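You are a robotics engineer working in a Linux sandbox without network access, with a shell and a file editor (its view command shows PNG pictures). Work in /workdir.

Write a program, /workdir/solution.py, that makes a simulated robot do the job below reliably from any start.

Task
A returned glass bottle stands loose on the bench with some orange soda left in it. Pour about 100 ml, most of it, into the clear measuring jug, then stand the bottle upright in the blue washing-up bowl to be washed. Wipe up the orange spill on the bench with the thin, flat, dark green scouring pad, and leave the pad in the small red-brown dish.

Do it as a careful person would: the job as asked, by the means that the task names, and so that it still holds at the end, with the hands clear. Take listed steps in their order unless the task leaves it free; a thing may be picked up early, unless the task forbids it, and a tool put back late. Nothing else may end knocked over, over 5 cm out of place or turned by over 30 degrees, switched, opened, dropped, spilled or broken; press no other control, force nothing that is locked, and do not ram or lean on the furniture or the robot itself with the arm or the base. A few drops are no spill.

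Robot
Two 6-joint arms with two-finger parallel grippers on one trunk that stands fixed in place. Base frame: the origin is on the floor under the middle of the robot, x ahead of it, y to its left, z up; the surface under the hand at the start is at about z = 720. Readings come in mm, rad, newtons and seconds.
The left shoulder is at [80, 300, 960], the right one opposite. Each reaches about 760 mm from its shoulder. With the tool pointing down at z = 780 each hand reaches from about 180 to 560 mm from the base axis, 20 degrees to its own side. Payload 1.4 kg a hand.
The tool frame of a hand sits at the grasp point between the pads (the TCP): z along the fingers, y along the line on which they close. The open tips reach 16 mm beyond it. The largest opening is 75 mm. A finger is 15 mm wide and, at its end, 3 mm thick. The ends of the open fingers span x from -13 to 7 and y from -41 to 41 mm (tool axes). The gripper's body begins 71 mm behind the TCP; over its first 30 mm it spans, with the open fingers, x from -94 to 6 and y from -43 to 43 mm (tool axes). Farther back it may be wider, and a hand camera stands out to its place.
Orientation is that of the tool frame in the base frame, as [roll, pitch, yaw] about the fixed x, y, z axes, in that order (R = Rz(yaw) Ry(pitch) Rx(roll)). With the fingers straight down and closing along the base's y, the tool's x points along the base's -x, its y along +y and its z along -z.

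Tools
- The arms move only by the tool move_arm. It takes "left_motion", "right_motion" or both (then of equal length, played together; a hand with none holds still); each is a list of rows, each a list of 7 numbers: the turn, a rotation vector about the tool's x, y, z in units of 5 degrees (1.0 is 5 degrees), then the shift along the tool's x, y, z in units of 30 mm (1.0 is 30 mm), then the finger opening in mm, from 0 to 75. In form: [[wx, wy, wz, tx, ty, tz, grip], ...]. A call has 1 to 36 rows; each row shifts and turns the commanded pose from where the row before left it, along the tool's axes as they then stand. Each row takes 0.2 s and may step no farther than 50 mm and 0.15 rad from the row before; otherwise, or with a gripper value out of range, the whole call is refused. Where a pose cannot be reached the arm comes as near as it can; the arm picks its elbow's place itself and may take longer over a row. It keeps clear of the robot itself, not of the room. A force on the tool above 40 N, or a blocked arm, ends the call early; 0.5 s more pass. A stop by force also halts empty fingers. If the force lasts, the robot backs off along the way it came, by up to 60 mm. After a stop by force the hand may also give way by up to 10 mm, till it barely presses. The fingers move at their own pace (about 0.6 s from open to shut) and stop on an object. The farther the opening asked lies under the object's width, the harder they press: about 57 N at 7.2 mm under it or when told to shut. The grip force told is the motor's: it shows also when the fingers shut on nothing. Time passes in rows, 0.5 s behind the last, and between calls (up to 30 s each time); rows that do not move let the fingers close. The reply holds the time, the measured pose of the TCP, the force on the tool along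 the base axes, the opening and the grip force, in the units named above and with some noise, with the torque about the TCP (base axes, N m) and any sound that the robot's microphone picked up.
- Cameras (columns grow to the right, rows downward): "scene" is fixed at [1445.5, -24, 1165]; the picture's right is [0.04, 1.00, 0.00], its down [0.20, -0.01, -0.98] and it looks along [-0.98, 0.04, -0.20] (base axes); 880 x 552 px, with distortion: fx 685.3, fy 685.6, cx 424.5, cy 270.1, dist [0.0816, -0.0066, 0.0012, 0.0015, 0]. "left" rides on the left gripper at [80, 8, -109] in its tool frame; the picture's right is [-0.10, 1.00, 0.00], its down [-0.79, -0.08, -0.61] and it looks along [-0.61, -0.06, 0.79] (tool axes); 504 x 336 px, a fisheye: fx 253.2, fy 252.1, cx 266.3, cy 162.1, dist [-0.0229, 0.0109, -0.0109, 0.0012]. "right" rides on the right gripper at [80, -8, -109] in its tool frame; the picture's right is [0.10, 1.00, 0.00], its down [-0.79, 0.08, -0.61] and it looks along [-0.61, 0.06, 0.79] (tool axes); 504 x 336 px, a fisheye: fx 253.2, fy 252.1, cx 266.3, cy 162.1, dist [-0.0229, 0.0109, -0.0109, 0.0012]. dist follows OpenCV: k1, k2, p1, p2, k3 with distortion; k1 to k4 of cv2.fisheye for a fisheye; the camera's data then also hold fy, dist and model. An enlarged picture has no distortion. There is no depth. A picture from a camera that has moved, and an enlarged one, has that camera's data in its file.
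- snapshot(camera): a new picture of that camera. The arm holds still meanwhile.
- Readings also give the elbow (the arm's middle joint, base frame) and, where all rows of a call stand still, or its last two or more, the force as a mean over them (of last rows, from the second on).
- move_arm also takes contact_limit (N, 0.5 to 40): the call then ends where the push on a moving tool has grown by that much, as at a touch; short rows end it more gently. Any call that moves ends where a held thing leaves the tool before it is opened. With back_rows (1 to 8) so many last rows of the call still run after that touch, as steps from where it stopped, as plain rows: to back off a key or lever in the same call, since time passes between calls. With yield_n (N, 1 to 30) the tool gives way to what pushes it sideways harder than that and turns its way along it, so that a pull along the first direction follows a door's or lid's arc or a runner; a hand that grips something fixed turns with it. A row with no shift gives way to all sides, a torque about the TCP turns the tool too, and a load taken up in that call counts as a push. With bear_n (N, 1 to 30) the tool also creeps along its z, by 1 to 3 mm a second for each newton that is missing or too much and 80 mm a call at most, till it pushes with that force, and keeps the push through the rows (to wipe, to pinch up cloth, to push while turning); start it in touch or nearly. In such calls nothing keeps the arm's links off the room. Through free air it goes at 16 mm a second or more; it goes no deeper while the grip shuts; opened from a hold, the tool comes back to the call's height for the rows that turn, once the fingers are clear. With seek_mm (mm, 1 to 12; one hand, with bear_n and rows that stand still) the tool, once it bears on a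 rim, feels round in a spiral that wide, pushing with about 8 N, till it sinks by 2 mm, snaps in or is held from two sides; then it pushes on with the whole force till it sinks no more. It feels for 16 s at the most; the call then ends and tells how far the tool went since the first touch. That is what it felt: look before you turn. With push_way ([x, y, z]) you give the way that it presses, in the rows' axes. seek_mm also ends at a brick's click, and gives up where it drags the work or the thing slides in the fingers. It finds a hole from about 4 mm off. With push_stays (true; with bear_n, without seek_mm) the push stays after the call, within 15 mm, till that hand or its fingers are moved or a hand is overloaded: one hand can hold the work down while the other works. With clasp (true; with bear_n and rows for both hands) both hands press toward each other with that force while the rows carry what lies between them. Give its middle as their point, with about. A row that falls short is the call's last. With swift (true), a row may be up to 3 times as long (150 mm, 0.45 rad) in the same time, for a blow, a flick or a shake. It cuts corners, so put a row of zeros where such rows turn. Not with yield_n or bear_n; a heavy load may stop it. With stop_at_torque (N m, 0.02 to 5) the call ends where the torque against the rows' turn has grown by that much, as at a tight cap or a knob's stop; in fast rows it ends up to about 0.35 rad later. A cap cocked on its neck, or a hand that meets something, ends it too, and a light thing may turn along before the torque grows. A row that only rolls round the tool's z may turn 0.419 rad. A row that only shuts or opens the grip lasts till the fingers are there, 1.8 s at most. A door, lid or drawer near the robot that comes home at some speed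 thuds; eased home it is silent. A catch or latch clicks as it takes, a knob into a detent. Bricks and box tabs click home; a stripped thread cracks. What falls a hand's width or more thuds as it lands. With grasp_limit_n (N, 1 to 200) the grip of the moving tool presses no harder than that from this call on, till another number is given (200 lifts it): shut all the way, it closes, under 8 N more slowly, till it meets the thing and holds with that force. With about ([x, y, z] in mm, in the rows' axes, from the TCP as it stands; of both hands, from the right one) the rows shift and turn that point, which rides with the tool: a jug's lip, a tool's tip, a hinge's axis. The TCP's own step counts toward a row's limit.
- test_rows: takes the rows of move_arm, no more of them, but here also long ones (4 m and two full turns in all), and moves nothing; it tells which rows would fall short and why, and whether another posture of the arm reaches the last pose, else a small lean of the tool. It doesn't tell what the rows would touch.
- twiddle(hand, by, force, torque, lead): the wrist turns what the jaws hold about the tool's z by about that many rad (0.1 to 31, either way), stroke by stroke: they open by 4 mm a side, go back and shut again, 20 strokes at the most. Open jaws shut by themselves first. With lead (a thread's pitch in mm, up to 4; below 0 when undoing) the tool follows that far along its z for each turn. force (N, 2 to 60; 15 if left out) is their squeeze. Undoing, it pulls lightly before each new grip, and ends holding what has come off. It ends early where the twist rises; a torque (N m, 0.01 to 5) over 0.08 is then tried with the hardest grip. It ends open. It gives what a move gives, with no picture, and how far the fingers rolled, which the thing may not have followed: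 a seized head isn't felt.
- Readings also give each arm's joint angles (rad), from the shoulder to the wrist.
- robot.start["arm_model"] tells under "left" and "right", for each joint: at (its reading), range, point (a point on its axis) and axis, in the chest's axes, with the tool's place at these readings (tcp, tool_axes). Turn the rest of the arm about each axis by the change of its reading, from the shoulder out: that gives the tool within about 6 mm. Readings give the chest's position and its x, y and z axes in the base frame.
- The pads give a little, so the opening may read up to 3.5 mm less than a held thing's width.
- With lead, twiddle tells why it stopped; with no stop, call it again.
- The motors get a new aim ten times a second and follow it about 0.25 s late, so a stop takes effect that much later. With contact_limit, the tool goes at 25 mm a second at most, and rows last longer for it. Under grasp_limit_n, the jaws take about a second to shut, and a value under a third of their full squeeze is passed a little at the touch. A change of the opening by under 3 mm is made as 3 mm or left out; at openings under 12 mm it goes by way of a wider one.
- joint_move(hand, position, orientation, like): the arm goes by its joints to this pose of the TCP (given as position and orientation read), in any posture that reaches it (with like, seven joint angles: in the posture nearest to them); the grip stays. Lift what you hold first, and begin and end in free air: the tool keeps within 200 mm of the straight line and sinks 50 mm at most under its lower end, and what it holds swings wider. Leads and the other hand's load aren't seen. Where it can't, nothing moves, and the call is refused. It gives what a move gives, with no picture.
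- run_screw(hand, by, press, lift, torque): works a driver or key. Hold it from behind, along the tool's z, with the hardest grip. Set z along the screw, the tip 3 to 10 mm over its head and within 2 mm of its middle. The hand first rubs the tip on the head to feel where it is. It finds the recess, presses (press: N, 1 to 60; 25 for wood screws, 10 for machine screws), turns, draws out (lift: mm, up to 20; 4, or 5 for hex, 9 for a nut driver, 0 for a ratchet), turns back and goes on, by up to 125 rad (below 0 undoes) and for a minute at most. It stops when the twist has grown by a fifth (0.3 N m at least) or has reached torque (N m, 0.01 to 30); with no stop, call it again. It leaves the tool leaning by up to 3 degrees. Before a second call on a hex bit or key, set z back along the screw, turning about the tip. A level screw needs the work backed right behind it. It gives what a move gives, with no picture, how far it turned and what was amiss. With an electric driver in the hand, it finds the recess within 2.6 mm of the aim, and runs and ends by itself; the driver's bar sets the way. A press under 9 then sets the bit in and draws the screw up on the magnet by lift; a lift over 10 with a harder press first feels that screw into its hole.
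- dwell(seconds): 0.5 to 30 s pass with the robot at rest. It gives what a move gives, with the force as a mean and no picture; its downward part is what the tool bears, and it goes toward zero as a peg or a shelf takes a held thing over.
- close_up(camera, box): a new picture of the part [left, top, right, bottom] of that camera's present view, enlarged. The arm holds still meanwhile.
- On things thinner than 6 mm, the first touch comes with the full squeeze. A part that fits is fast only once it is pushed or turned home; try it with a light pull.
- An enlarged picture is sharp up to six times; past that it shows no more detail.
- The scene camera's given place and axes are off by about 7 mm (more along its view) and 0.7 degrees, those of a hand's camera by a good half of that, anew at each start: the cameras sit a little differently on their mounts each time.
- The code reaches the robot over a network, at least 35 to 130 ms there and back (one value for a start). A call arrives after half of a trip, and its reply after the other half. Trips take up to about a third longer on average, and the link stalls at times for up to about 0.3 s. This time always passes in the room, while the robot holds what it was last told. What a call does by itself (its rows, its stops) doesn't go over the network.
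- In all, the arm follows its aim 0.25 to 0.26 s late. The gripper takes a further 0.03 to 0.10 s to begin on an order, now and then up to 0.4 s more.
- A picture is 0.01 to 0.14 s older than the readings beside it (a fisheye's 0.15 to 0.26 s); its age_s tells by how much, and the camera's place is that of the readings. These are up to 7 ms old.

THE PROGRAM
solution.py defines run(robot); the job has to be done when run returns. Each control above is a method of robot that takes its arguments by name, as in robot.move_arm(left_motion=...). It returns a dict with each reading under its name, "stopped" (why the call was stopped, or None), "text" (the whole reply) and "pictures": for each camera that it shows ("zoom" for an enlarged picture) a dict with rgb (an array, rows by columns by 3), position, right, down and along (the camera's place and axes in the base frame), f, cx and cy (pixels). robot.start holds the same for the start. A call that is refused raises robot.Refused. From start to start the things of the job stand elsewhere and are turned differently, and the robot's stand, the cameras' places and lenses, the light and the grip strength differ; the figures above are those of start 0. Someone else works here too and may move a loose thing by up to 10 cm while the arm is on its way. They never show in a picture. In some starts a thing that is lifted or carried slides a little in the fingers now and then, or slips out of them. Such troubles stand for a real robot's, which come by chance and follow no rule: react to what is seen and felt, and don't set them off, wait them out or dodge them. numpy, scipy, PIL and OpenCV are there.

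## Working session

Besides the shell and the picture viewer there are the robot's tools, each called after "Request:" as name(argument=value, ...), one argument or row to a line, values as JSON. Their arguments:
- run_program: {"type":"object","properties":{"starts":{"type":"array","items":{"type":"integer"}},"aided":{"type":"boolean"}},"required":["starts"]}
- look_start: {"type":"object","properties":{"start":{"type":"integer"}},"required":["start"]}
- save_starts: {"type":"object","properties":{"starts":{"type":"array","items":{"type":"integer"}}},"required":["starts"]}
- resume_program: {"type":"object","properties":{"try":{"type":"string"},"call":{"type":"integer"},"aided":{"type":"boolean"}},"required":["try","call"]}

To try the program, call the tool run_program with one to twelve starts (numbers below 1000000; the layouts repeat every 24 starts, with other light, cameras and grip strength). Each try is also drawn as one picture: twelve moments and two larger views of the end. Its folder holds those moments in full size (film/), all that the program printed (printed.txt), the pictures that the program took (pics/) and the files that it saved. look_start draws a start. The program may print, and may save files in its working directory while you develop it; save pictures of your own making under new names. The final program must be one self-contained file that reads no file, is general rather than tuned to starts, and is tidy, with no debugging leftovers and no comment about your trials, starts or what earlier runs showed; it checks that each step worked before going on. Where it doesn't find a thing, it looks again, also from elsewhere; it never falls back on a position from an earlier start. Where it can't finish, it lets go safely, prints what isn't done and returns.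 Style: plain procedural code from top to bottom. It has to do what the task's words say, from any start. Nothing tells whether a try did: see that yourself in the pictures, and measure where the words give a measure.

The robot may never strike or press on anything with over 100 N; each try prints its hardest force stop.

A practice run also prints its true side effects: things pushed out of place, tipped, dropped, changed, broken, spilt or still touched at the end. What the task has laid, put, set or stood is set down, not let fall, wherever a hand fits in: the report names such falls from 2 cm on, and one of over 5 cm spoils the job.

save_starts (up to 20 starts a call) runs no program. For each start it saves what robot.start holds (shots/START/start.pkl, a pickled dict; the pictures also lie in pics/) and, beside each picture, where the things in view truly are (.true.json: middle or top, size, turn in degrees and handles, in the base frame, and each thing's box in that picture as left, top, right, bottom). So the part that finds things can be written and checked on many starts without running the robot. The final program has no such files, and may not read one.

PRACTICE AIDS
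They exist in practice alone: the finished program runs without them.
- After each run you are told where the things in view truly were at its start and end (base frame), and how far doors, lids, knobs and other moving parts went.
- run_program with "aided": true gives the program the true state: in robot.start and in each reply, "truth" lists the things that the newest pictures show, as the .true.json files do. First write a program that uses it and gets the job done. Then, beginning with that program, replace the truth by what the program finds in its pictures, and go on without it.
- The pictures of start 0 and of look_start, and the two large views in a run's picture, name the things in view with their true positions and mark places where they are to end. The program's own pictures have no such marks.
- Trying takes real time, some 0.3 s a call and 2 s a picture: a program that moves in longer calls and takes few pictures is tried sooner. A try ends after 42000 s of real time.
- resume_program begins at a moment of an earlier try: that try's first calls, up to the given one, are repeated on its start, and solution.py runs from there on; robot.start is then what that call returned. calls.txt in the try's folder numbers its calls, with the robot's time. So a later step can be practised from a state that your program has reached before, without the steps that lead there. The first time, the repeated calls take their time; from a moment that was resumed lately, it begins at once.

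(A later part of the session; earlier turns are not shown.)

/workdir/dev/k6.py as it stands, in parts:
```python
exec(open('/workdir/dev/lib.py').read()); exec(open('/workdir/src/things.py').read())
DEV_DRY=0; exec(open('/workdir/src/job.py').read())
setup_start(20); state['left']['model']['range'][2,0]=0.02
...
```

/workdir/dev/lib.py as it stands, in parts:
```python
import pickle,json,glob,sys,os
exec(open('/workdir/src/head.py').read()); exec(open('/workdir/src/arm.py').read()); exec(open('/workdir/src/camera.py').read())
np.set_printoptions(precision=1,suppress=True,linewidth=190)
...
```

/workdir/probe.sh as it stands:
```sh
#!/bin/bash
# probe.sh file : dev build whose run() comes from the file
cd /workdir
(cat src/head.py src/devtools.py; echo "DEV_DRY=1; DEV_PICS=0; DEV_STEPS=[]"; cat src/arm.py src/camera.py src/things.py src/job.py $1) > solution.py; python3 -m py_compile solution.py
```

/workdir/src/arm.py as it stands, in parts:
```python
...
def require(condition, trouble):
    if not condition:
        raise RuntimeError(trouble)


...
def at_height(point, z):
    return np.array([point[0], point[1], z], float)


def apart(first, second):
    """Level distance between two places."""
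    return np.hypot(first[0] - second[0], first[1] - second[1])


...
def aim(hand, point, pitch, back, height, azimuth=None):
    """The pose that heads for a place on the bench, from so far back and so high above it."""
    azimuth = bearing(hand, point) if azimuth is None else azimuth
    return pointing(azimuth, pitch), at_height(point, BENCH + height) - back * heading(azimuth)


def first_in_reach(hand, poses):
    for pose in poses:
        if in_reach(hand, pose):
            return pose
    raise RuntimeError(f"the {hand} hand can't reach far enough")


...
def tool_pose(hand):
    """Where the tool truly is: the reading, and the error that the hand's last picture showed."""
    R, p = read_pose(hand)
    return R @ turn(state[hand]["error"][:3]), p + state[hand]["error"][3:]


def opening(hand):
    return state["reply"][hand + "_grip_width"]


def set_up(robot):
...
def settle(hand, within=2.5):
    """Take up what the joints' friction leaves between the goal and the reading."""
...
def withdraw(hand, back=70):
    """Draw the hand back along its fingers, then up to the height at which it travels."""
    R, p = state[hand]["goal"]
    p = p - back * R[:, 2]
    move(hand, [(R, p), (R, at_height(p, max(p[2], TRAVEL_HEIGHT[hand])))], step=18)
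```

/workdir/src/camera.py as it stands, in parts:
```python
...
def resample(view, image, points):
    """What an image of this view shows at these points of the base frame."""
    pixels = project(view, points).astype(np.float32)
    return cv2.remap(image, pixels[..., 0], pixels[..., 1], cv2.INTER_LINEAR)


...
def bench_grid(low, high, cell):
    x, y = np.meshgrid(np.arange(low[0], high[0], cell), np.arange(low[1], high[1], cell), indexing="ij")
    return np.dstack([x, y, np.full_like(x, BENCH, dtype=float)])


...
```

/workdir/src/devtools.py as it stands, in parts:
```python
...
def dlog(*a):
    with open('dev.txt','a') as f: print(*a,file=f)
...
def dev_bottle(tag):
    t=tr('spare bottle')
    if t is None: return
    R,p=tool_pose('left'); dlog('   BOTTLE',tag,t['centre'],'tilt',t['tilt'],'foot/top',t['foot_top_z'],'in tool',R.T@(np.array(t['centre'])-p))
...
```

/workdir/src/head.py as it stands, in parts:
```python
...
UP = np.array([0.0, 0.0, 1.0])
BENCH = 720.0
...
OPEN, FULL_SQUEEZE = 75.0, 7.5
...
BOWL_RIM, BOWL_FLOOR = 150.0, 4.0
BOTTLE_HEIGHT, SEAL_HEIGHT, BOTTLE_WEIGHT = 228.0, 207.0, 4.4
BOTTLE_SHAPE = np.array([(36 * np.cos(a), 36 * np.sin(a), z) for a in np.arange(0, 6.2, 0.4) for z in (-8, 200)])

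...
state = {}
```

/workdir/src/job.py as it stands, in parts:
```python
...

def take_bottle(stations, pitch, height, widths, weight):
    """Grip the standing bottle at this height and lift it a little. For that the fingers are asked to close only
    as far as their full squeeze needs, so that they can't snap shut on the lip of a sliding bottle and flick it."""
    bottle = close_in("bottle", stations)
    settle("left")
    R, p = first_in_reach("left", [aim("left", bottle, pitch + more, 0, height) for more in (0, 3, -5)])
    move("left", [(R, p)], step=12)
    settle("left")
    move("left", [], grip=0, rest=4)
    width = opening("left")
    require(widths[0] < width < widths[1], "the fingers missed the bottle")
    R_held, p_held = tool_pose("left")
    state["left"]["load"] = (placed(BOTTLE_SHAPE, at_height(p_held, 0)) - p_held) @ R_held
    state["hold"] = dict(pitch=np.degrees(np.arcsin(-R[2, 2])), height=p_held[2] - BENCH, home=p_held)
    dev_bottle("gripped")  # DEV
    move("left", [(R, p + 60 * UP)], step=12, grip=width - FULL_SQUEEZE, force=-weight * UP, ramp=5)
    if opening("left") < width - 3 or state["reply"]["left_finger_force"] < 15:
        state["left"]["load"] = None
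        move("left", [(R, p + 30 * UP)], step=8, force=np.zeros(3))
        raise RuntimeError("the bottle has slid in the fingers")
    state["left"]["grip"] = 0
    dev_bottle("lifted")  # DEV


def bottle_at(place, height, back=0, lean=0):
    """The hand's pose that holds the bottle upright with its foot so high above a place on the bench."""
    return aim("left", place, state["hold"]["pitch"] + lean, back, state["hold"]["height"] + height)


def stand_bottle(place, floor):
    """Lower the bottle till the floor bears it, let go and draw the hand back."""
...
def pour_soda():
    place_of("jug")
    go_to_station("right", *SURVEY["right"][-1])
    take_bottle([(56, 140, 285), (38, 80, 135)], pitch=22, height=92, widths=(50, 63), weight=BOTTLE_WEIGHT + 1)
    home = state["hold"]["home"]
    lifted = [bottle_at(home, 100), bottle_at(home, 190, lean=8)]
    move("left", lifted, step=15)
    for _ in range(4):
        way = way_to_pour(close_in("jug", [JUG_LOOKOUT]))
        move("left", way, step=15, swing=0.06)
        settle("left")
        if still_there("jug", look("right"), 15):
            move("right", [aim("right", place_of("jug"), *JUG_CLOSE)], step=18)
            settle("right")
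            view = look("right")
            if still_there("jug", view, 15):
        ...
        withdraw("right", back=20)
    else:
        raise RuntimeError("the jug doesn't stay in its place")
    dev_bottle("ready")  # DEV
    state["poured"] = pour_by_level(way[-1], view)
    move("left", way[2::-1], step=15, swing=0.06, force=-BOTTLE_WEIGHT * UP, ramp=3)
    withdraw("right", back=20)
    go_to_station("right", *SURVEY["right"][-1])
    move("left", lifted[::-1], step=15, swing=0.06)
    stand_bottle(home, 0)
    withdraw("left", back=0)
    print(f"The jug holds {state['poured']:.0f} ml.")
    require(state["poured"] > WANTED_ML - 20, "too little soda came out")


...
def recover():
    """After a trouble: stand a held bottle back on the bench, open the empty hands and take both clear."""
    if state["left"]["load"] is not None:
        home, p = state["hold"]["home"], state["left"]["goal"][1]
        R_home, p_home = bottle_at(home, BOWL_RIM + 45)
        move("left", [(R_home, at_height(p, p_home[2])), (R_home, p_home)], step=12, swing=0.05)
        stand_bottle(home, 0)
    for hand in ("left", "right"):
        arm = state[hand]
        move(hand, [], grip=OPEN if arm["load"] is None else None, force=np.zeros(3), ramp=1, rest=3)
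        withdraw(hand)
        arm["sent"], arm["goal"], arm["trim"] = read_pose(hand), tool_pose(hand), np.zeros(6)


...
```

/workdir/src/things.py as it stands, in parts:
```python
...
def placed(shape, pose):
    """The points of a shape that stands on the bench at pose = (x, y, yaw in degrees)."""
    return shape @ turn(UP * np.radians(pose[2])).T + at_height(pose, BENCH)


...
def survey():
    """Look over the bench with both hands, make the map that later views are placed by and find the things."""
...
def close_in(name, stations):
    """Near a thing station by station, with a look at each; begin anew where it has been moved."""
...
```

Request:
resume_program(
  try="031_start5017",
  call=154,
  aided=true,
)

```text
start 5017: the program ran to its end; ended at 223 s after 9 calls; force stops 0; side effects: loose bottle is still touched; picture: runs/037_start5017/film.png
truly, at the start (base frame, mm): spare bottle middle [474.0, 231.0, 834.0], turned -23.0 degrees; measuring jug middle [710.0, 67.0, 792.0], turned -45.0 degrees; washing up bowl middle [806.0, 311.0, 795.0], turned -45.0 degrees; scouring pad middle [689.0, -104.0, 723.0], its own corners [[714.0, -28.0, 723.0], [614.0, -103.0, 723.0], [663.0, -177.0, 725.0], [762.0, -102.0, 723.0]], 100% lying open; soap dish middle [409.0, -170.0, 735.0], turned 61.0 degrees; clean bottle middle [388.0, -384.0, 842.0], turned 83.0 degrees; clean bottle middle [421.0, -447.0, 842.0], turned 111.0 degrees; clean bottle middle [325.0, -418.0, 842.0], turned -36.0 degrees; clean bottle middle [454.0, -508.0, 842.0], turned 124.0 degrees; clean bottle middle [359.0, -479.0, 842.0], turned -13.0 degrees; clean bottle middle [394.0, -541.0, 842.0], turned -57.0 degrees; clean bottle middle [487.0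, -566.0, 842.0], turned 122.0 degrees; marble opener middle [258.0, -357.0, 729.0], turned -176.0 degrees; clean bottle crate middle [379.0, -588.0, 895.0], turned -61.0 degrees; clean bottle middle [331.0, -573.0, 842.0], turned -65.0 degrees; clean bottle middle [521.0, -628.0, 842.0], turned 99.0 degrees
truly, at the end (base frame, mm): spare bottle middle [460.0, 251.0, 883.0], turned -14.0 degrees; measuring jug middle [710.0, 67.0, 792.0], turned -45.0 degrees; washing up bowl middle [806.0, 311.0, 795.0], turned -45.0 degrees; scouring pad middle [689.0, -104.0, 723.0], its own corners [[714.0, -28.0, 723.0], [614.0, -103.0, 723.0], [663.0, -177.0, 725.0], [762.0, -102.0, 723.0]], 100% lying open; soap dish middle [409.0, -170.0, 735.0], turned 61.0 degrees; clean bottle middle [388.0, -384.0, 842.0], turned 83.0 degrees; clean bottle middle [325.0, -418.0, 842.0], turned -36.0 degrees; clean bottle middle [421.0, -447.0, 842.0], turned 111.0 degrees; clean bottle middle [359.0, -479.0, 842.0], turned -13.0 degrees; marble opener middle [258.0, -357.0, 729.0], turned -176.0 degrees; clean bottle middle [454.0, -508.0, 842.0], turned 124.0 degrees; clean bottle middle [394.0, -541.0, 842.0], turned -57.0 degrees; clean bottle middle [331.0, -573.0, 842.0], turned -65.0 degrees; clean bottle crate middle [379.0, -588.0, 895.0], turned -61.0 degrees
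```

```bash
cd /workdir && cut -c1-260 $(ls -d runs/* | tail -1)/dev.txt | sed -E 's/j4=.*q3=[0-9.]+//'
```

```text
t=222.7 l p=464 252 961 err=-1 2 -10 / 0.0 1.2 -0.1  F=-4 1 -9 w=38.1  [460.0, 251.0, 883.0] tilt 2 yaw -14.0  
   ([460.0, 251.0, 883.0], 2)
   ([460.0, 251.0, 883.0], 2)
   ([460.0, 251.0, 883.0], 2)
   ([460.0, 251.0, 883.0], 2)
   ([460.0, 251.0, 883.0], 2)
   ([460.0, 251.0, 883.0], 2)
   ([460.0, 251.0, 883.0], 2)
   ([460.0, 251.0, 883.0], 2)
```

```bash
cd /workdir && python3 - <<'E'
p='/workdir/src/job.py'
s=open(p).read()
old=s[s.index('    if opening("left") < width - 3 or'):s.index('    state["left"]["grip"] = 0\n')]
new='''    if state["reply"]["left_finger_force"] < 4:
        state["left"]["load"] = None
        raise RuntimeError("the bottle slipped out")
    if opening("left") < width - 3:
        state["left"]["load"] = None
        move("left", [(R, p + 30 * UP)], step=8, force=np.zeros(3))
        raise RuntimeError("the bottle has slid down in the fingers")
'''
s=s.replace(old,new); open(p,'w').write(s)
E
cat > dev/p5.py <<'E'

def run(robot):
    global move
    set_up(robot); survey()
    real=move
    for slide in (14,24,14):
        def fake(hand,poses,**k):
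            if k.get('ramp')==5 and k.get('grip'):
                R,p=state['left']['goal']
                real('left',[],grip=50,rest=2); real('left',[(R,p+slide*UP)],rest=1); settle('left',1); real('left',[],grip=k['grip'],rest=3); dlog('SLID',slide)
            real(hand,poses,**k)
        move=fake
        try:
            take_bottle([(56, 140, 285), (50, 130, 215)], pitch=31, height=188, widths=(28, 46), weight=BOTTLE_WEIGHT+1)
            dlog('RESULT held'); stand_bottle(state['hold']['home'],0); withdraw('left',back=0)
        except RuntimeError as e:
            dlog('RESULT',e); move=real; recover()
E
./probe.sh dev/p5.py
```

```text
(no output)
```

Request:
run_program(
  starts=[21],
  aided=true,
)

```text
start 21: the program ran to its end; ended at 100 s after 70 calls; force stops 0; side effects: loose bottle broken; spilled 140 ml or g; something was spilt; picture: runs/038_start21/film.png
truly, at the start (base frame, mm): spare bottle middle [424.0, 119.0, 834.0], turned 91.0 degrees; measuring jug middle [710.0, -3.0, 792.0], turned -45.0 degrees; washing up bowl middle [806.0, 240.0, 795.0], turned -45.0 degrees; scouring pad middle [689.0, -175.0, 723.0], its own corners [[714.0, -99.0, 723.0], [614.0, -174.0, 723.0], [663.0, -248.0, 725.0], [762.0, -173.0, 723.0]], 100% lying open; soap dish middle [426.0, -258.0, 735.0], turned 109.0 degrees; clean bottle middle [388.0, -455.0, 842.0], turned 83.0 degrees; clean bottle middle [325.0, -489.0, 842.0], turned -36.0 degrees; clean bottle middle [421.0, -518.0, 842.0], turned 111.0 degrees; marble opener middle [258.0, -428.0, 729.0], turned -176.0 degrees; clean bottle middle [359.0, -550.0, 842.0], turned -13.0 degrees; clean bottle middle [454.0, -578.0, 842.0], turned 124.0 degrees;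 clean bottle middle [394.0, -612.0, 842.0], turned -57.0 degrees; clean bottle middle [487.0, -637.0, 842.0], turned 122.0 degrees; clean bottle middle [331.0, -644.0, 842.0], turned -65.0 degrees; clean bottle crate middle [379.0, -658.0, 895.0], turned -61.0 degrees; clean bottle middle [425.0, -672.0, 842.0], turned -14.0 degrees
truly, at the end (base frame, mm): spare bottle middle [-10371.0, -21301.0, -60089.0], turned 91.0 degrees; measuring jug middle [710.0, -3.0, 792.0], turned -45.0 degrees; washing up bowl middle [806.0, 240.0, 795.0], turned -45.0 degrees; scouring pad middle [689.0, -175.0, 723.0], its own corners [[714.0, -99.0, 723.0], [614.0, -174.0, 723.0], [663.0, -248.0, 725.0], [762.0, -173.0, 723.0]], 100% lying open; soap dish middle [426.0, -258.0, 735.0], turned 109.0 degrees; clean bottle middle [388.0, -455.0, 842.0], turned 83.0 degrees; clean bottle middle [325.0, -489.0, 842.0], turned -36.0 degrees; clean bottle middle [421.0, -518.0, 842.0], turned 111.0 degrees; clean bottle middle [359.0, -550.0, 842.0], turned -13.0 degrees; marble opener middle [258.0, -428.0, 729.0], turned -176.0 degrees
```

```bash
cd /workdir && grep -A5 SLID $(ls -d runs/* | tail -1)/dev.txt | cut -c1-200 | sed -E 's/j4=.*q3=[0-9.]+//'
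```

```text
SLID 14
t=39.2 l p=432 119 971 err=2 -1 3 / -0.4 -1.0 0.0  F=1 1 -9 w=35.0  [427.0, 119.0, 881.0] tilt 1 yaw 91.0  
t=40.5 l p=417 127 923 err=-13 8 -15 / 2.2 4.3 -0.1  F=0 -1 2 w=35.0  [403.0, 131.0, 836.0] tilt 5 yaw 90.0  
RESULT the bottle has slid down in the fingers
t=42.1 l p=427 123 935 err=-4 3 -3 / 0.6 1.0 0.0  F=0 -0 -2 w=75.1 ['heard: crash'] [-10371.0, -21301.0, -60089.0] tilt 141 yaw 91.0  
t=43.7 l p=376 147 990 err=-0 0 0 / 0.1 0.1 -0.2  F=-0 1 -4 w=75.1  [-10371.0, -21301.0, -60089.0] tilt 141 yaw 91.0  
```

```bash
cd /workdir
cat dev/tab.py | head -30; ls shots/1 shots/1/pics; cat > dev/edge.py <<'E'
import sys,json,glob,pickle,numpy as np,cv2
sys.path.insert(0,'/workdir'); import final_v1 as S
def load(png):
    j=json.load(open(png[:-4]+'.json')); d={k:(np.array(v) if isinstance(v,list) else v) for k,v in j.items()}
    d['rgb']=cv2.imread(png)[...,::-1]; return d
P='/workdir/runs/031_start5017/pics/'
print(open(P+'004_left.json').read()[:600])
E
python3 dev/edge.py; python3 - <<'E'
import json,glob,numpy as np
for s in range(24):
    T={}
    for f in glob.glob(f'/workdir/shots/{s}/**/*.true.json',recursive=True):
        j=json.load(open(f))
        for t in (j if isinstance(j,list) else j.get('things',j.get('truth',[]))): T[t['name']]=t
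    g=lambda n:np.array(T[n]['centre'][:2]) if n in T else np.array([np.nan]*2)
    b,w,j=g('spare bottle'),g('washing up bowl'),g('measuring jug'); n=np.array([-1,1])/2**.5; a=np.array([1,1])/2**.5
    print(s,'bottle',b,'bowl',w,'jug',j,'| rel bowl: out %.0f along %.0f | jug out %.0f along %.0f d %.0f'%((b-w)@n,(b-w)@a,(j-w)@n,(j-w)@a,np.linalg.norm(j-b)))
E
```

```text
import json,pickle,glob,numpy as np
for i in range(40):
    T={}
    for c in ['scene','left','right']:
        for t in json.load(open(f'shots/{i}/pics/000_{c}.true.json'))['things']:
            T[t['name']]=t
    s=pickle.load(open(f'shots/{i}/start.pkl','rb'))
    out=f'{i:2d} '
    for n in ['spare bottle','measuring jug','washing up bowl','scouring pad','soap dish']:
        t=T.get(n)
        if t is None: out+=f'{n[:4]} none | '; continue
        y=t.get('yaw')
        if y is None:
            c=np.array(t['own_corners']); d=c[1]-c[0]; y=np.degrees(np.arctan2(d[1],d[0]))
        out+=f"{n[:4]} {t['centre'][0]:4.0f} {t['centre'][1]:5.0f} {t['centre'][2]:4.0f} {y:5.0f} | "
    print(out, np.round(s['pictures']['scene']['position']), s['left_position'], s['chest position'])
    if i<3: print(sorted(T))
shots/1:
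pics
start.pkl

shots/1/pics:
000_left.json
000_left.png
000_left.true.json
000_right.json
000_right.png
000_right.true.json
000_scene.json
000_scene.png
000_scene.true.json
{"position": [301.0, 342.9, 1094.4], "right": [0.6423, 0.7662, 0.0191], "down": [0.511, -0.4466, 0.7345], "along": [0.5713, -0.4619, -0.6784], "f": 253.2, "cx": 266.3, "cy": 162.1, "fy": 252.1, "dist": [-0.0229, 0.0109, -0.0109, 0.0012], "model": "fisheye", "age_s": 0.225}
0 bottle [519. 163.] bowl [771. 205.] jug [675. -39.] | rel bowl: out 148 along -208 | jug out -105 along -240 d 255
1 bottle [474. 231.] bowl [806. 311.] jug [710.  67.] | rel bowl: out 178 along -291 | jug out -105 along -240 d 287
2 bottle [494. 117.] bowl [806. 170.] jug [676. -73.] | rel bowl: out 183 along -258 | jug out -80 along -264 d 263
3 bottle [401.  91.] bowl [771. 205.] jug [591. -40.] | rel bowl: out 181 along -342 | jug out -46 along -301 d 231
4 bottle [544. 131.] bowl [771. 205.] jug [617. -28.] | rel bowl: out 108 along -213 | jug out -56 along -274 d 175
5 bottle [438. 140.] bowl [771. 205.] jug [615. -25.] | rel bowl: out 190 along -281 | jug out -52 along -273 d 242
6 bottle [542.  50.] bowl [771. 205.] jug [675. -39.] | rel bowl: out 52 along -272 | jug out -105 along -240 d 160
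7 bottle [481. 165.] bowl [806. 240.] jug [662.   3.] | rel bowl: out 177 along -283 | jug out -66 along -269 d 243
8 bottle [474. 156.] bowl [806. 240.] jug [710.  -3.] | rel bowl: out 175 along -294 | jug out -104 along -240 d 285
9 bottle [552. 125.] bowl [771. 205.] jug [627. -19.] | rel bowl: out 98 along -211 | jug out -57 along -260 d 162
10 bottle [513. 159.] bowl [806. 240.] jug [710.  -3.] | rel bowl: out 150 along -264 | jug out -104 along -240 d 255
11 bottle [575. 128.] bowl [806. 240.] jug [673.  -8.] | rel bowl: out 84 along -243 | jug out -81 along -269 d 168
12 bottle [477. 124.] bowl [771. 205.] jug [620. -31.] | rel bowl: out 151 along -265 | jug out -60 along -274 d 211
13 bottle [503. 153.] bowl [771. 205.] jug [628. -23.] | rel bowl: out 153 along -226 | jug out -60 along -262 d 216
14 bottle [572. 119.] bowl [806. 240.] jug [665. -11.] | rel bowl: out 80 along -251 | jug out -78 along -277 d 160
15 bottle [536.  51.] bowl [771. 205.] jug [675. -39.] | rel bowl: out 57 along -275 | jug out -105 along -240 d 166
16 bottle [557. 100.] bowl [771. 205.] jug [627. -40.] | rel bowl: out 77 along -226 | jug out -71 along -275 d 157
17 bottle [462.  29.] bowl [771. 205.] jug [675. -39.] | rel bowl: out 94 along -343 | jug out -105 along -240 d 224
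18 bottle [518.  73.] bowl [806. 240.] jug [710.  -3.] | rel bowl: out 86 along -322 | jug out -104 along -240 d 206
19 bottle [538. 190.] bowl [806. 311.] jug [710.  67.] | rel bowl: out 104 along -275 | jug out -105 along -240 d 211
20 bottle [525. 128.] bowl [806. 170.] jug [710. -74.] | rel bowl: out 169 along -228 | jug out -105 along -240 d 274
21 bottle [424. 119.] bowl [806. 240.] jug [710.  -3.] | rel bowl: out 185 along -356 | jug out -104 along -240 d 311
22 bottle [474.  26.] bowl [771. 205.] jug [618. -31.] | rel bowl: out 83 along -337 | jug out -59 along -275 d 155
23 bottle [563. -18.] bowl [806. 170.] jug [710. -74.] | rel bowl: out 39 along -305 | jug out -105 along -240 d 157
```

```bash
cd /workdir && cat > dev/edge.py <<'E'
import sys,json,glob,pickle,numpy as np,cv2
sys.path.insert(0,'/workdir'); import final_v1 as S
def load(png):
    j=json.load(open(png[:-4]+'.json')); d={k:(np.array(v) if isinstance(v,list) else v) for k,v in j.items()}
    d['rgb']=np.ascontiguousarray(cv2.imread(png)[...,::-1]); return d
out=[]
for P,n,b,w in (('031_start5017','004_left',(474,231),(806,311)),('031_start5017','000_left',(474,231),(806,311)),('031_start5019','004_left',(401,91),(771,205))):
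    v=load(f'/workdir/runs/{P}/pics/{n}.png')
    g=S.bench_grid((200,-250),(900,450),1.4); im=S.resample(v,v['rgb'],g)[...,::-1].copy()
    px=lambda p:(int((p[1]+250)/1.4),int((p[0]-200)/1.4))
    cv2.circle(im,px(b),int(29/1.4),(0,255,0),1)
    for o in (210,250):
        c=np.array(w)+o*np.array([-1,1])/2**.5; cv2.line(im,px(c-600),px(c+200),(0,0,255),1)
    out.append(im[::-1,::-1])
cv2.imwrite('/workdir/dev/m.png',np.hstack(out))
E
python3 dev/edge.py
```

```text
(no output)
```

View /workdir/dev/m.png

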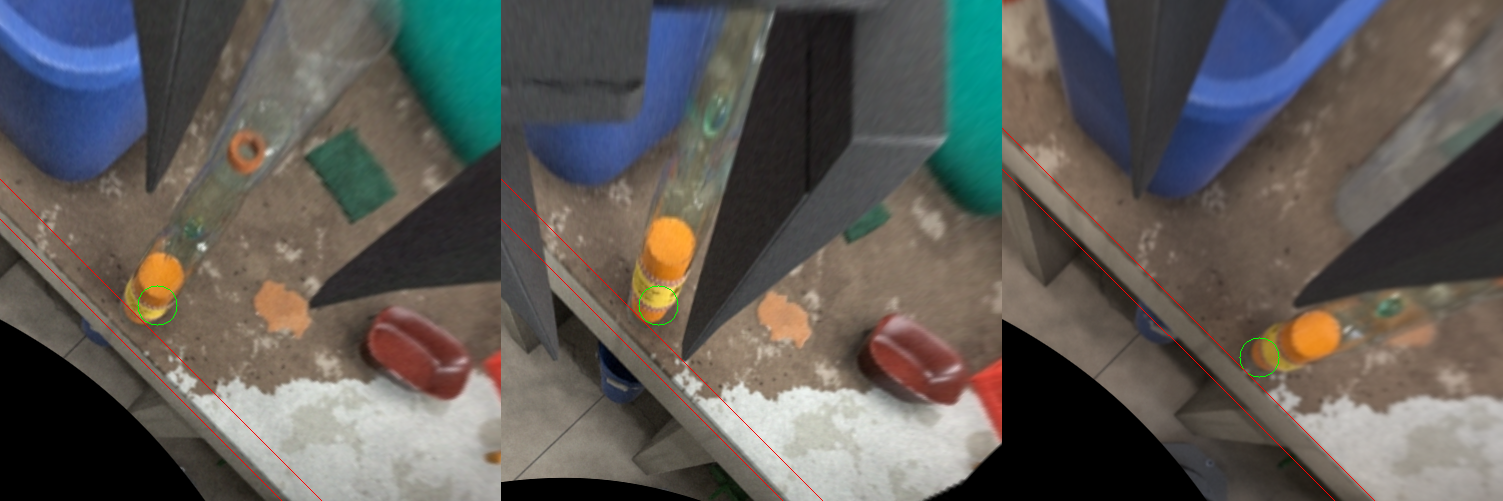

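```bash
cd /workdir && python3 - <<'E'
p='/workdir/src/job.py'
s=open(p).read()
old=s[s.index('def take_bottle'):s.index('def bottle_at')]
new='''def spot_on_bench(place):
    """Where to stand the bottle that was taken from this place: on toward the jug, which leads away from
    the bench's edge, as far as it stays clear of the jug and the spill."""
    place, jug, spill = at_height(place, BENCH), state["places"]["jug"], state["places"]["spill"]
    if jug is not None:
        for shift in (70, 55, 40, 25):
            spot = place + shift * (at_height(jug, BENCH) - place) / apart(jug, place)
            if apart(spot, jug) > 170 and (spill is None or cdist([spot], spill).min() > 50):
                return spot
    return place


def take_bottle(stations, pitch, height, widths, weight):
    """Grip the standing bottle at this height and lift it a little, inward over the bench."""
    bottle = close_in("bottle", stations)
    settle("left")
    R, p = first_in_reach("left", [aim("left", bottle, pitch + more, 0, height) for more in (0, 3, -5)])
    move("left", [(R, p)], step=12)
    settle("left")
    move("left", [], grip=0, rest=4)
    width = opening("left")
    require(widths[0] < width < widths[1], "the fingers missed the bottle")
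    R_held, p_held = tool_pose("left")
    state["left"]["load"] = (placed(BOTTLE_SHAPE, at_height(p_held, 0)) - p_held) @ R_held
    state["hold"] = dict(pitch=np.degrees(np.arcsin(-R[2, 2])), height=p_held[2] - BENCH, home=p_held)
    dev_bottle("gripped")  # DEV

    # Asked no narrower than their full squeeze needs, the fingers can't snap shut on a sliding bottle's lip.
    inward = (at_height(spot_on_bench(p), p[2]) - p) / 2
    move("left", [(R, p + 12 * UP), (R, p + 60 * UP + inward)], step=15,
         grip=width - FULL_SQUEEZE, force=-weight * UP, ramp=5)
    if state["reply"]["left_finger_force"] < 4:
        state["left"]["load"] = None
        raise RuntimeError("the bottle slipped out")
    state["left"]["grip"] = 0
    if opening("left") < width - 3:
        state["hold"]["height"] = np.interp(opening("left"), NECK_WIDTHS, NECK_HEIGHTS)
        stand_bottle(spot_on_bench(p), 0)
        raise RuntimeError("the bottle has slid down in the fingers")
    dev_bottle("lifted")  # DEV


'''
s=s.replace(old,new)
old='''    home = state["hold"]["home"]
    lifted = [bottle_at(home, 100), bottle_at(home, 190, lean=8)]
    move("left", lifted, step=15)
'''
new='''    spot = spot_on_bench(state["hold"]["home"])
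    move("left", [bottle_at(spot, 100), bottle_at(spot, 190, lean=8)], step=15)
'''
assert old in s; s=s.replace(old,new)
old='''    move("left", lifted[::-1], step=15, swing=0.06)
    stand_bottle(home, 0)
'''
new='''    spot = spot_on_bench(state["hold"]["home"])
    move("left", [bottle_at(spot, 190, lean=8), bottle_at(spot, 100)], step=15, swing=0.06)
    stand_bottle(spot, 0)
'''
assert old in s; s=s.replace(old,new)
old='''        home, p = state["hold"]["home"], state["left"]["goal"][1]
        R_home, p_home = bottle_at(home, BOWL_RIM + 45)
        move("left", [(R_home, at_height(p, p_home[2])), (R_home, p_home)], step=12, swing=0.05)
        stand_bottle(home, 0)
'''
new='''        spot = spot_on_bench(state["hold"]["home"])
        R, p = bottle_at(spot, BOWL_RIM + 45)
        move("left", [(R, at_height(state["left"]["goal"][1], p[2])), (R, p)], step=12, swing=0.05)
        stand_bottle(spot, 0)
'''
assert old in s; s=s.replace(old,new)
open(p,'w').write(s)
p='/workdir/src/head.py'
s=open(p).read()
old='BOTTLE_SHAPE = '
s=s.replace(old,'NECK_WIDTHS, NECK_HEIGHTS = [31.5, 34, 39.5, 47, 56], [215, 200, 184, 152, 130]\n'+old)
open(p,'w').write(s)
E
grep -n "def pour_soda" -A42 src/job.py
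python3 - <<'E'
s=open('/workdir/dev/p5.py').read()
s=s.replace("for slide in (14,24,14):","for slide,body in ((48,1),(14,0),(24,0),(0,0)):")
s=s.replace("real('left',[],grip=50,rest=2)","real('left',[],grip=70 if body else 50,rest=2)")
s=s.replace("real(hand,poses,**k)","real(hand,poses,**k)")
s=s.replace("take_bottle([(56, 140, 285), (50, 130, 215)], pitch=31, height=188, widths=(28, 46), weight=BOTTLE_WEIGHT+1)","take_bottle([(56, 140, 285), (38, 80, 135)], pitch=22, height=92, widths=(50, 63), weight=BOTTLE_WEIGHT + 1) if body else take_bottle([(56, 140, 285), (50, 130, 215)], pitch=31, height=188, widths=(28, 46), weight=BOTTLE_WEIGHT+1)")
open('/workdir/dev/p5.py','w').write(s)
E
./probe.sh dev/p5.py
```

```text
118:def pour_soda():
119-    place_of("jug")
120-    go_to_station("right", *SURVEY["right"][-1])
121-    take_bottle([(56, 140, 285), (38, 80, 135)], pitch=22, height=92, widths=(50, 63), weight=BOTTLE_WEIGHT + 1)
122-    spot = spot_on_bench(state["hold"]["home"])
123-    move("left", [bottle_at(spot, 100), bottle_at(spot, 190, lean=8)], step=15)
124-    for _ in range(4):
125-        way = way_to_pour(close_in("jug", [JUG_LOOKOUT]))
126-        move("left", way, step=15, swing=0.06)
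127-        settle("left")
128-        if still_there("jug", look("right"), 15):
129-            move("right", [aim("right", place_of("jug"), *JUG_CLOSE)], step=18)
130-            settle("right")
131-            view = look("right")
132-            if still_there("jug", view, 15):
133-                break
134-        move("left", way[2::-1], step=15, swing=0.06)
135-        withdraw("right", back=20)
136-    else:
137-        raise RuntimeError("the jug doesn't stay in its place")
138-    dev_bottle("ready")  # DEV
139-    state["poured"] = pour_by_level(way[-1], view)
140-    move("left", way[2::-1], step=15, swing=0.06, force=-BOTTLE_WEIGHT * UP, ramp=3)
141-    withdraw("right", back=20)
142-    go_to_station("right", *SURVEY["right"][-1])
143-    spot = spot_on_bench(state["hold"]["home"])
144-    move("left", [bottle_at(spot, 190, lean=8), bottle_at(spot, 100)], step=15, swing=0.06)
145-    stand_bottle(spot, 0)
146-    withdraw("left", back=0)
147-    print(f"The jug holds {state['poured']:.0f} ml.")
148-    require(state["poured"] > WANTED_ML - 20, "too little soda came out")
149-
150-
151-def spot_in_bowl():
152-    """A place on the bowl's floor that is near enough for the left arm and clear of the wall."""
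153-    bowl = place_of("bowl")
154-    return at_height(bowl, 0) - 90 * heading(bearing("left", bowl))
155-
156-
157-def put_bottle_in_bowl():
158-    place_of("bowl")
159-    go_to_station("right", *SURVEY["right"][-1])
160-    take_bottle([(56, 140, 285), (50, 130, 215)], pitch=31, height=188, widths=(28, 46), weight=BOTTLE_WEIGHT)
```

Request:
run_program(
  starts=[21],
  aided=true,
)

```text
start 21: the program ran to its end; ended at 152 s after 108 calls; force stops 0; side effects: none; picture: runs/039_start21/film.png
truly, at the start (base frame, mm): spare bottle middle [424.0, 119.0, 834.0], turned 91.0 degrees; measuring jug middle [710.0, -3.0, 792.0], turned -45.0 degrees; washing up bowl middle [806.0, 240.0, 795.0], turned -45.0 degrees; scouring pad middle [689.0, -175.0, 723.0], its own corners [[714.0, -99.0, 723.0], [614.0, -174.0, 723.0], [663.0, -248.0, 725.0], [762.0, -173.0, 723.0]], 100% lying open; soap dish middle [426.0, -258.0, 735.0], turned 109.0 degrees; clean bottle middle [388.0, -455.0, 842.0], turned 83.0 degrees; clean bottle middle [325.0, -489.0, 842.0], turned -36.0 degrees; clean bottle middle [421.0, -518.0, 842.0], turned 111.0 degrees; marble opener middle [258.0, -428.0, 729.0], turned -176.0 degrees; clean bottle middle [359.0, -550.0, 842.0], turned -13.0 degrees; clean bottle middle [454.0, -578.0, 842.0], turned 124.0 degrees; clean bottle middle [394.0, -612.0, 842.0], turned -57.0 degrees; clean bottle middle [487.0, -637.0, 842.0], turned 122.0 degrees; clean bottle middle [331.0, -644.0, 842.0], turned -65.0 degrees; clean bottle crate middle [379.0, -658.0, 895.0], turned -61.0 degrees; clean bottle middle [425.0, -672.0, 842.0], turned -14.0 degrees
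truly, at the end (base frame, mm): spare bottle middle [559.0, 66.0, 834.0], turned 91.0 degrees; measuring jug middle [710.0, -3.0, 792.0], turned -45.0 degrees; washing up bowl middle [806.0, 240.0, 795.0], turned -45.0 degrees; scouring pad middle [689.0, -175.0, 723.0], its own corners [[714.0, -99.0, 723.0], [614.0, -174.0, 723.0], [663.0, -248.0, 725.0], [762.0, -173.0, 723.0]], 100% lying open; soap dish middle [426.0, -258.0, 735.0], turned 109.0 degrees; clean bottle middle [388.0, -455.0, 842.0], turned 83.0 degrees; clean bottle middle [325.0, -489.0, 842.0], turned -36.0 degrees; clean bottle middle [421.0, -518.0, 842.0], turned 111.0 degrees; clean bottle middle [359.0, -550.0, 842.0], turned -13.0 degrees; marble opener middle [258.0, -428.0, 729.0], turned -176.0 degrees
```

```bash
cd /workdir && awk '/SLID/{f=1} f{print} /RESULT/{f=0}' $(ls -d runs/* | tail -1)/dev.txt | grep -v BOTTLE | cut -c1-200 | sed -E 's/j4=.*q3=[0-9.]+//; s/ \/ [-0-9. ]+F/ F/; s/yaw.*//'
```

```text
SLID 48
t=41.7 l p=480 97 916 err=16 -10 44 F=-0 0 -4 w=49.0  [432.0, 114.0, 836.0] tilt 5 
RESULT the bottle slipped out
SLID 14
t=69.4 l p=466 108 980 err=2 -0 12 F=-5 2 -8 w=34.3  [460.0, 108.0, 889.0] tilt 2 
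t=70.6 l p=494 96 954 err=-2 1 9 F=-7 3 -6 w=34.0  [486.0, 96.0, 862.0] tilt 1 
t=71.6 l p=496 95 943 err=0 -0 -1 F=-4 1 -5 w=34.0  [488.0, 97.0, 852.0] tilt 1 
t=73.2 l p=503 92 926 err=7 -3 10 F=2 -2 -1 w=34.0  [497.0, 93.0, 834.0] tilt 1 
t=75.2 l p=502 92 924 err=6 -3 8 F=0 -1 4 w=34.0  [497.0, 93.0, 834.0] tilt 1 
t=76.6 l p=501 93 919 err=5 -2 3 F=-1 1 2 w=75.1  [497.0, 91.0, 834.0] tilt 0 
t=78.5 l p=444 120 955 err=6 -2 -3 F=3 -3 -0 w=75.1  [497.0, 91.0, 834.0] tilt 0 
RESULT the bottle has slid down in the fingers
SLID 24
t=105.1 l p=531 82 980 err=2 -1 12 F=-7 3 -7 w=34.0  [526.0, 80.0, 880.0] tilt 2 
t=106.3 l p=552 72 954 err=-2 -0 9 F=-9 5 -5 w=33.7  [546.0, 71.0, 853.0] tilt 1 
t=107.3 l p=556 72 944 err=1 0 -1 F=-2 -0 -6 w=33.7  [548.0, 72.0, 843.0] tilt 1 
t=108.9 l p=564 68 936 err=9 -4 19 F=2 -1 -2 w=33.7  [557.0, 67.0, 834.0] tilt 1 
t=110.8 l p=563 67 933 err=9 -5 16 F=0 -1 4 w=33.7  [558.0, 67.0, 834.0] tilt 0 
t=112.2 l p=558 71 916 err=3 -2 -1 F=0 -1 1 w=75.1  [557.0, 66.0, 834.0] tilt 0 
t=114.2 l p=502 97 954 err=6 -2 -5 F=4 -2 -1 w=75.1  [557.0, 66.0, 834.0] tilt 0 
RESULT the bottle has slid down in the fingers
SLID 0
t=141.8 l p=568 69 960 err=4 0 -8 F=-3 1 -8 w=38.1  [559.0, 69.0, 883.0] tilt 1 
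RESULT held
```

```bash
cd /workdir && python3 final.py && python3 -c "import solution" && cp solution.py final_v2.py
```

```text
1105 lines
```

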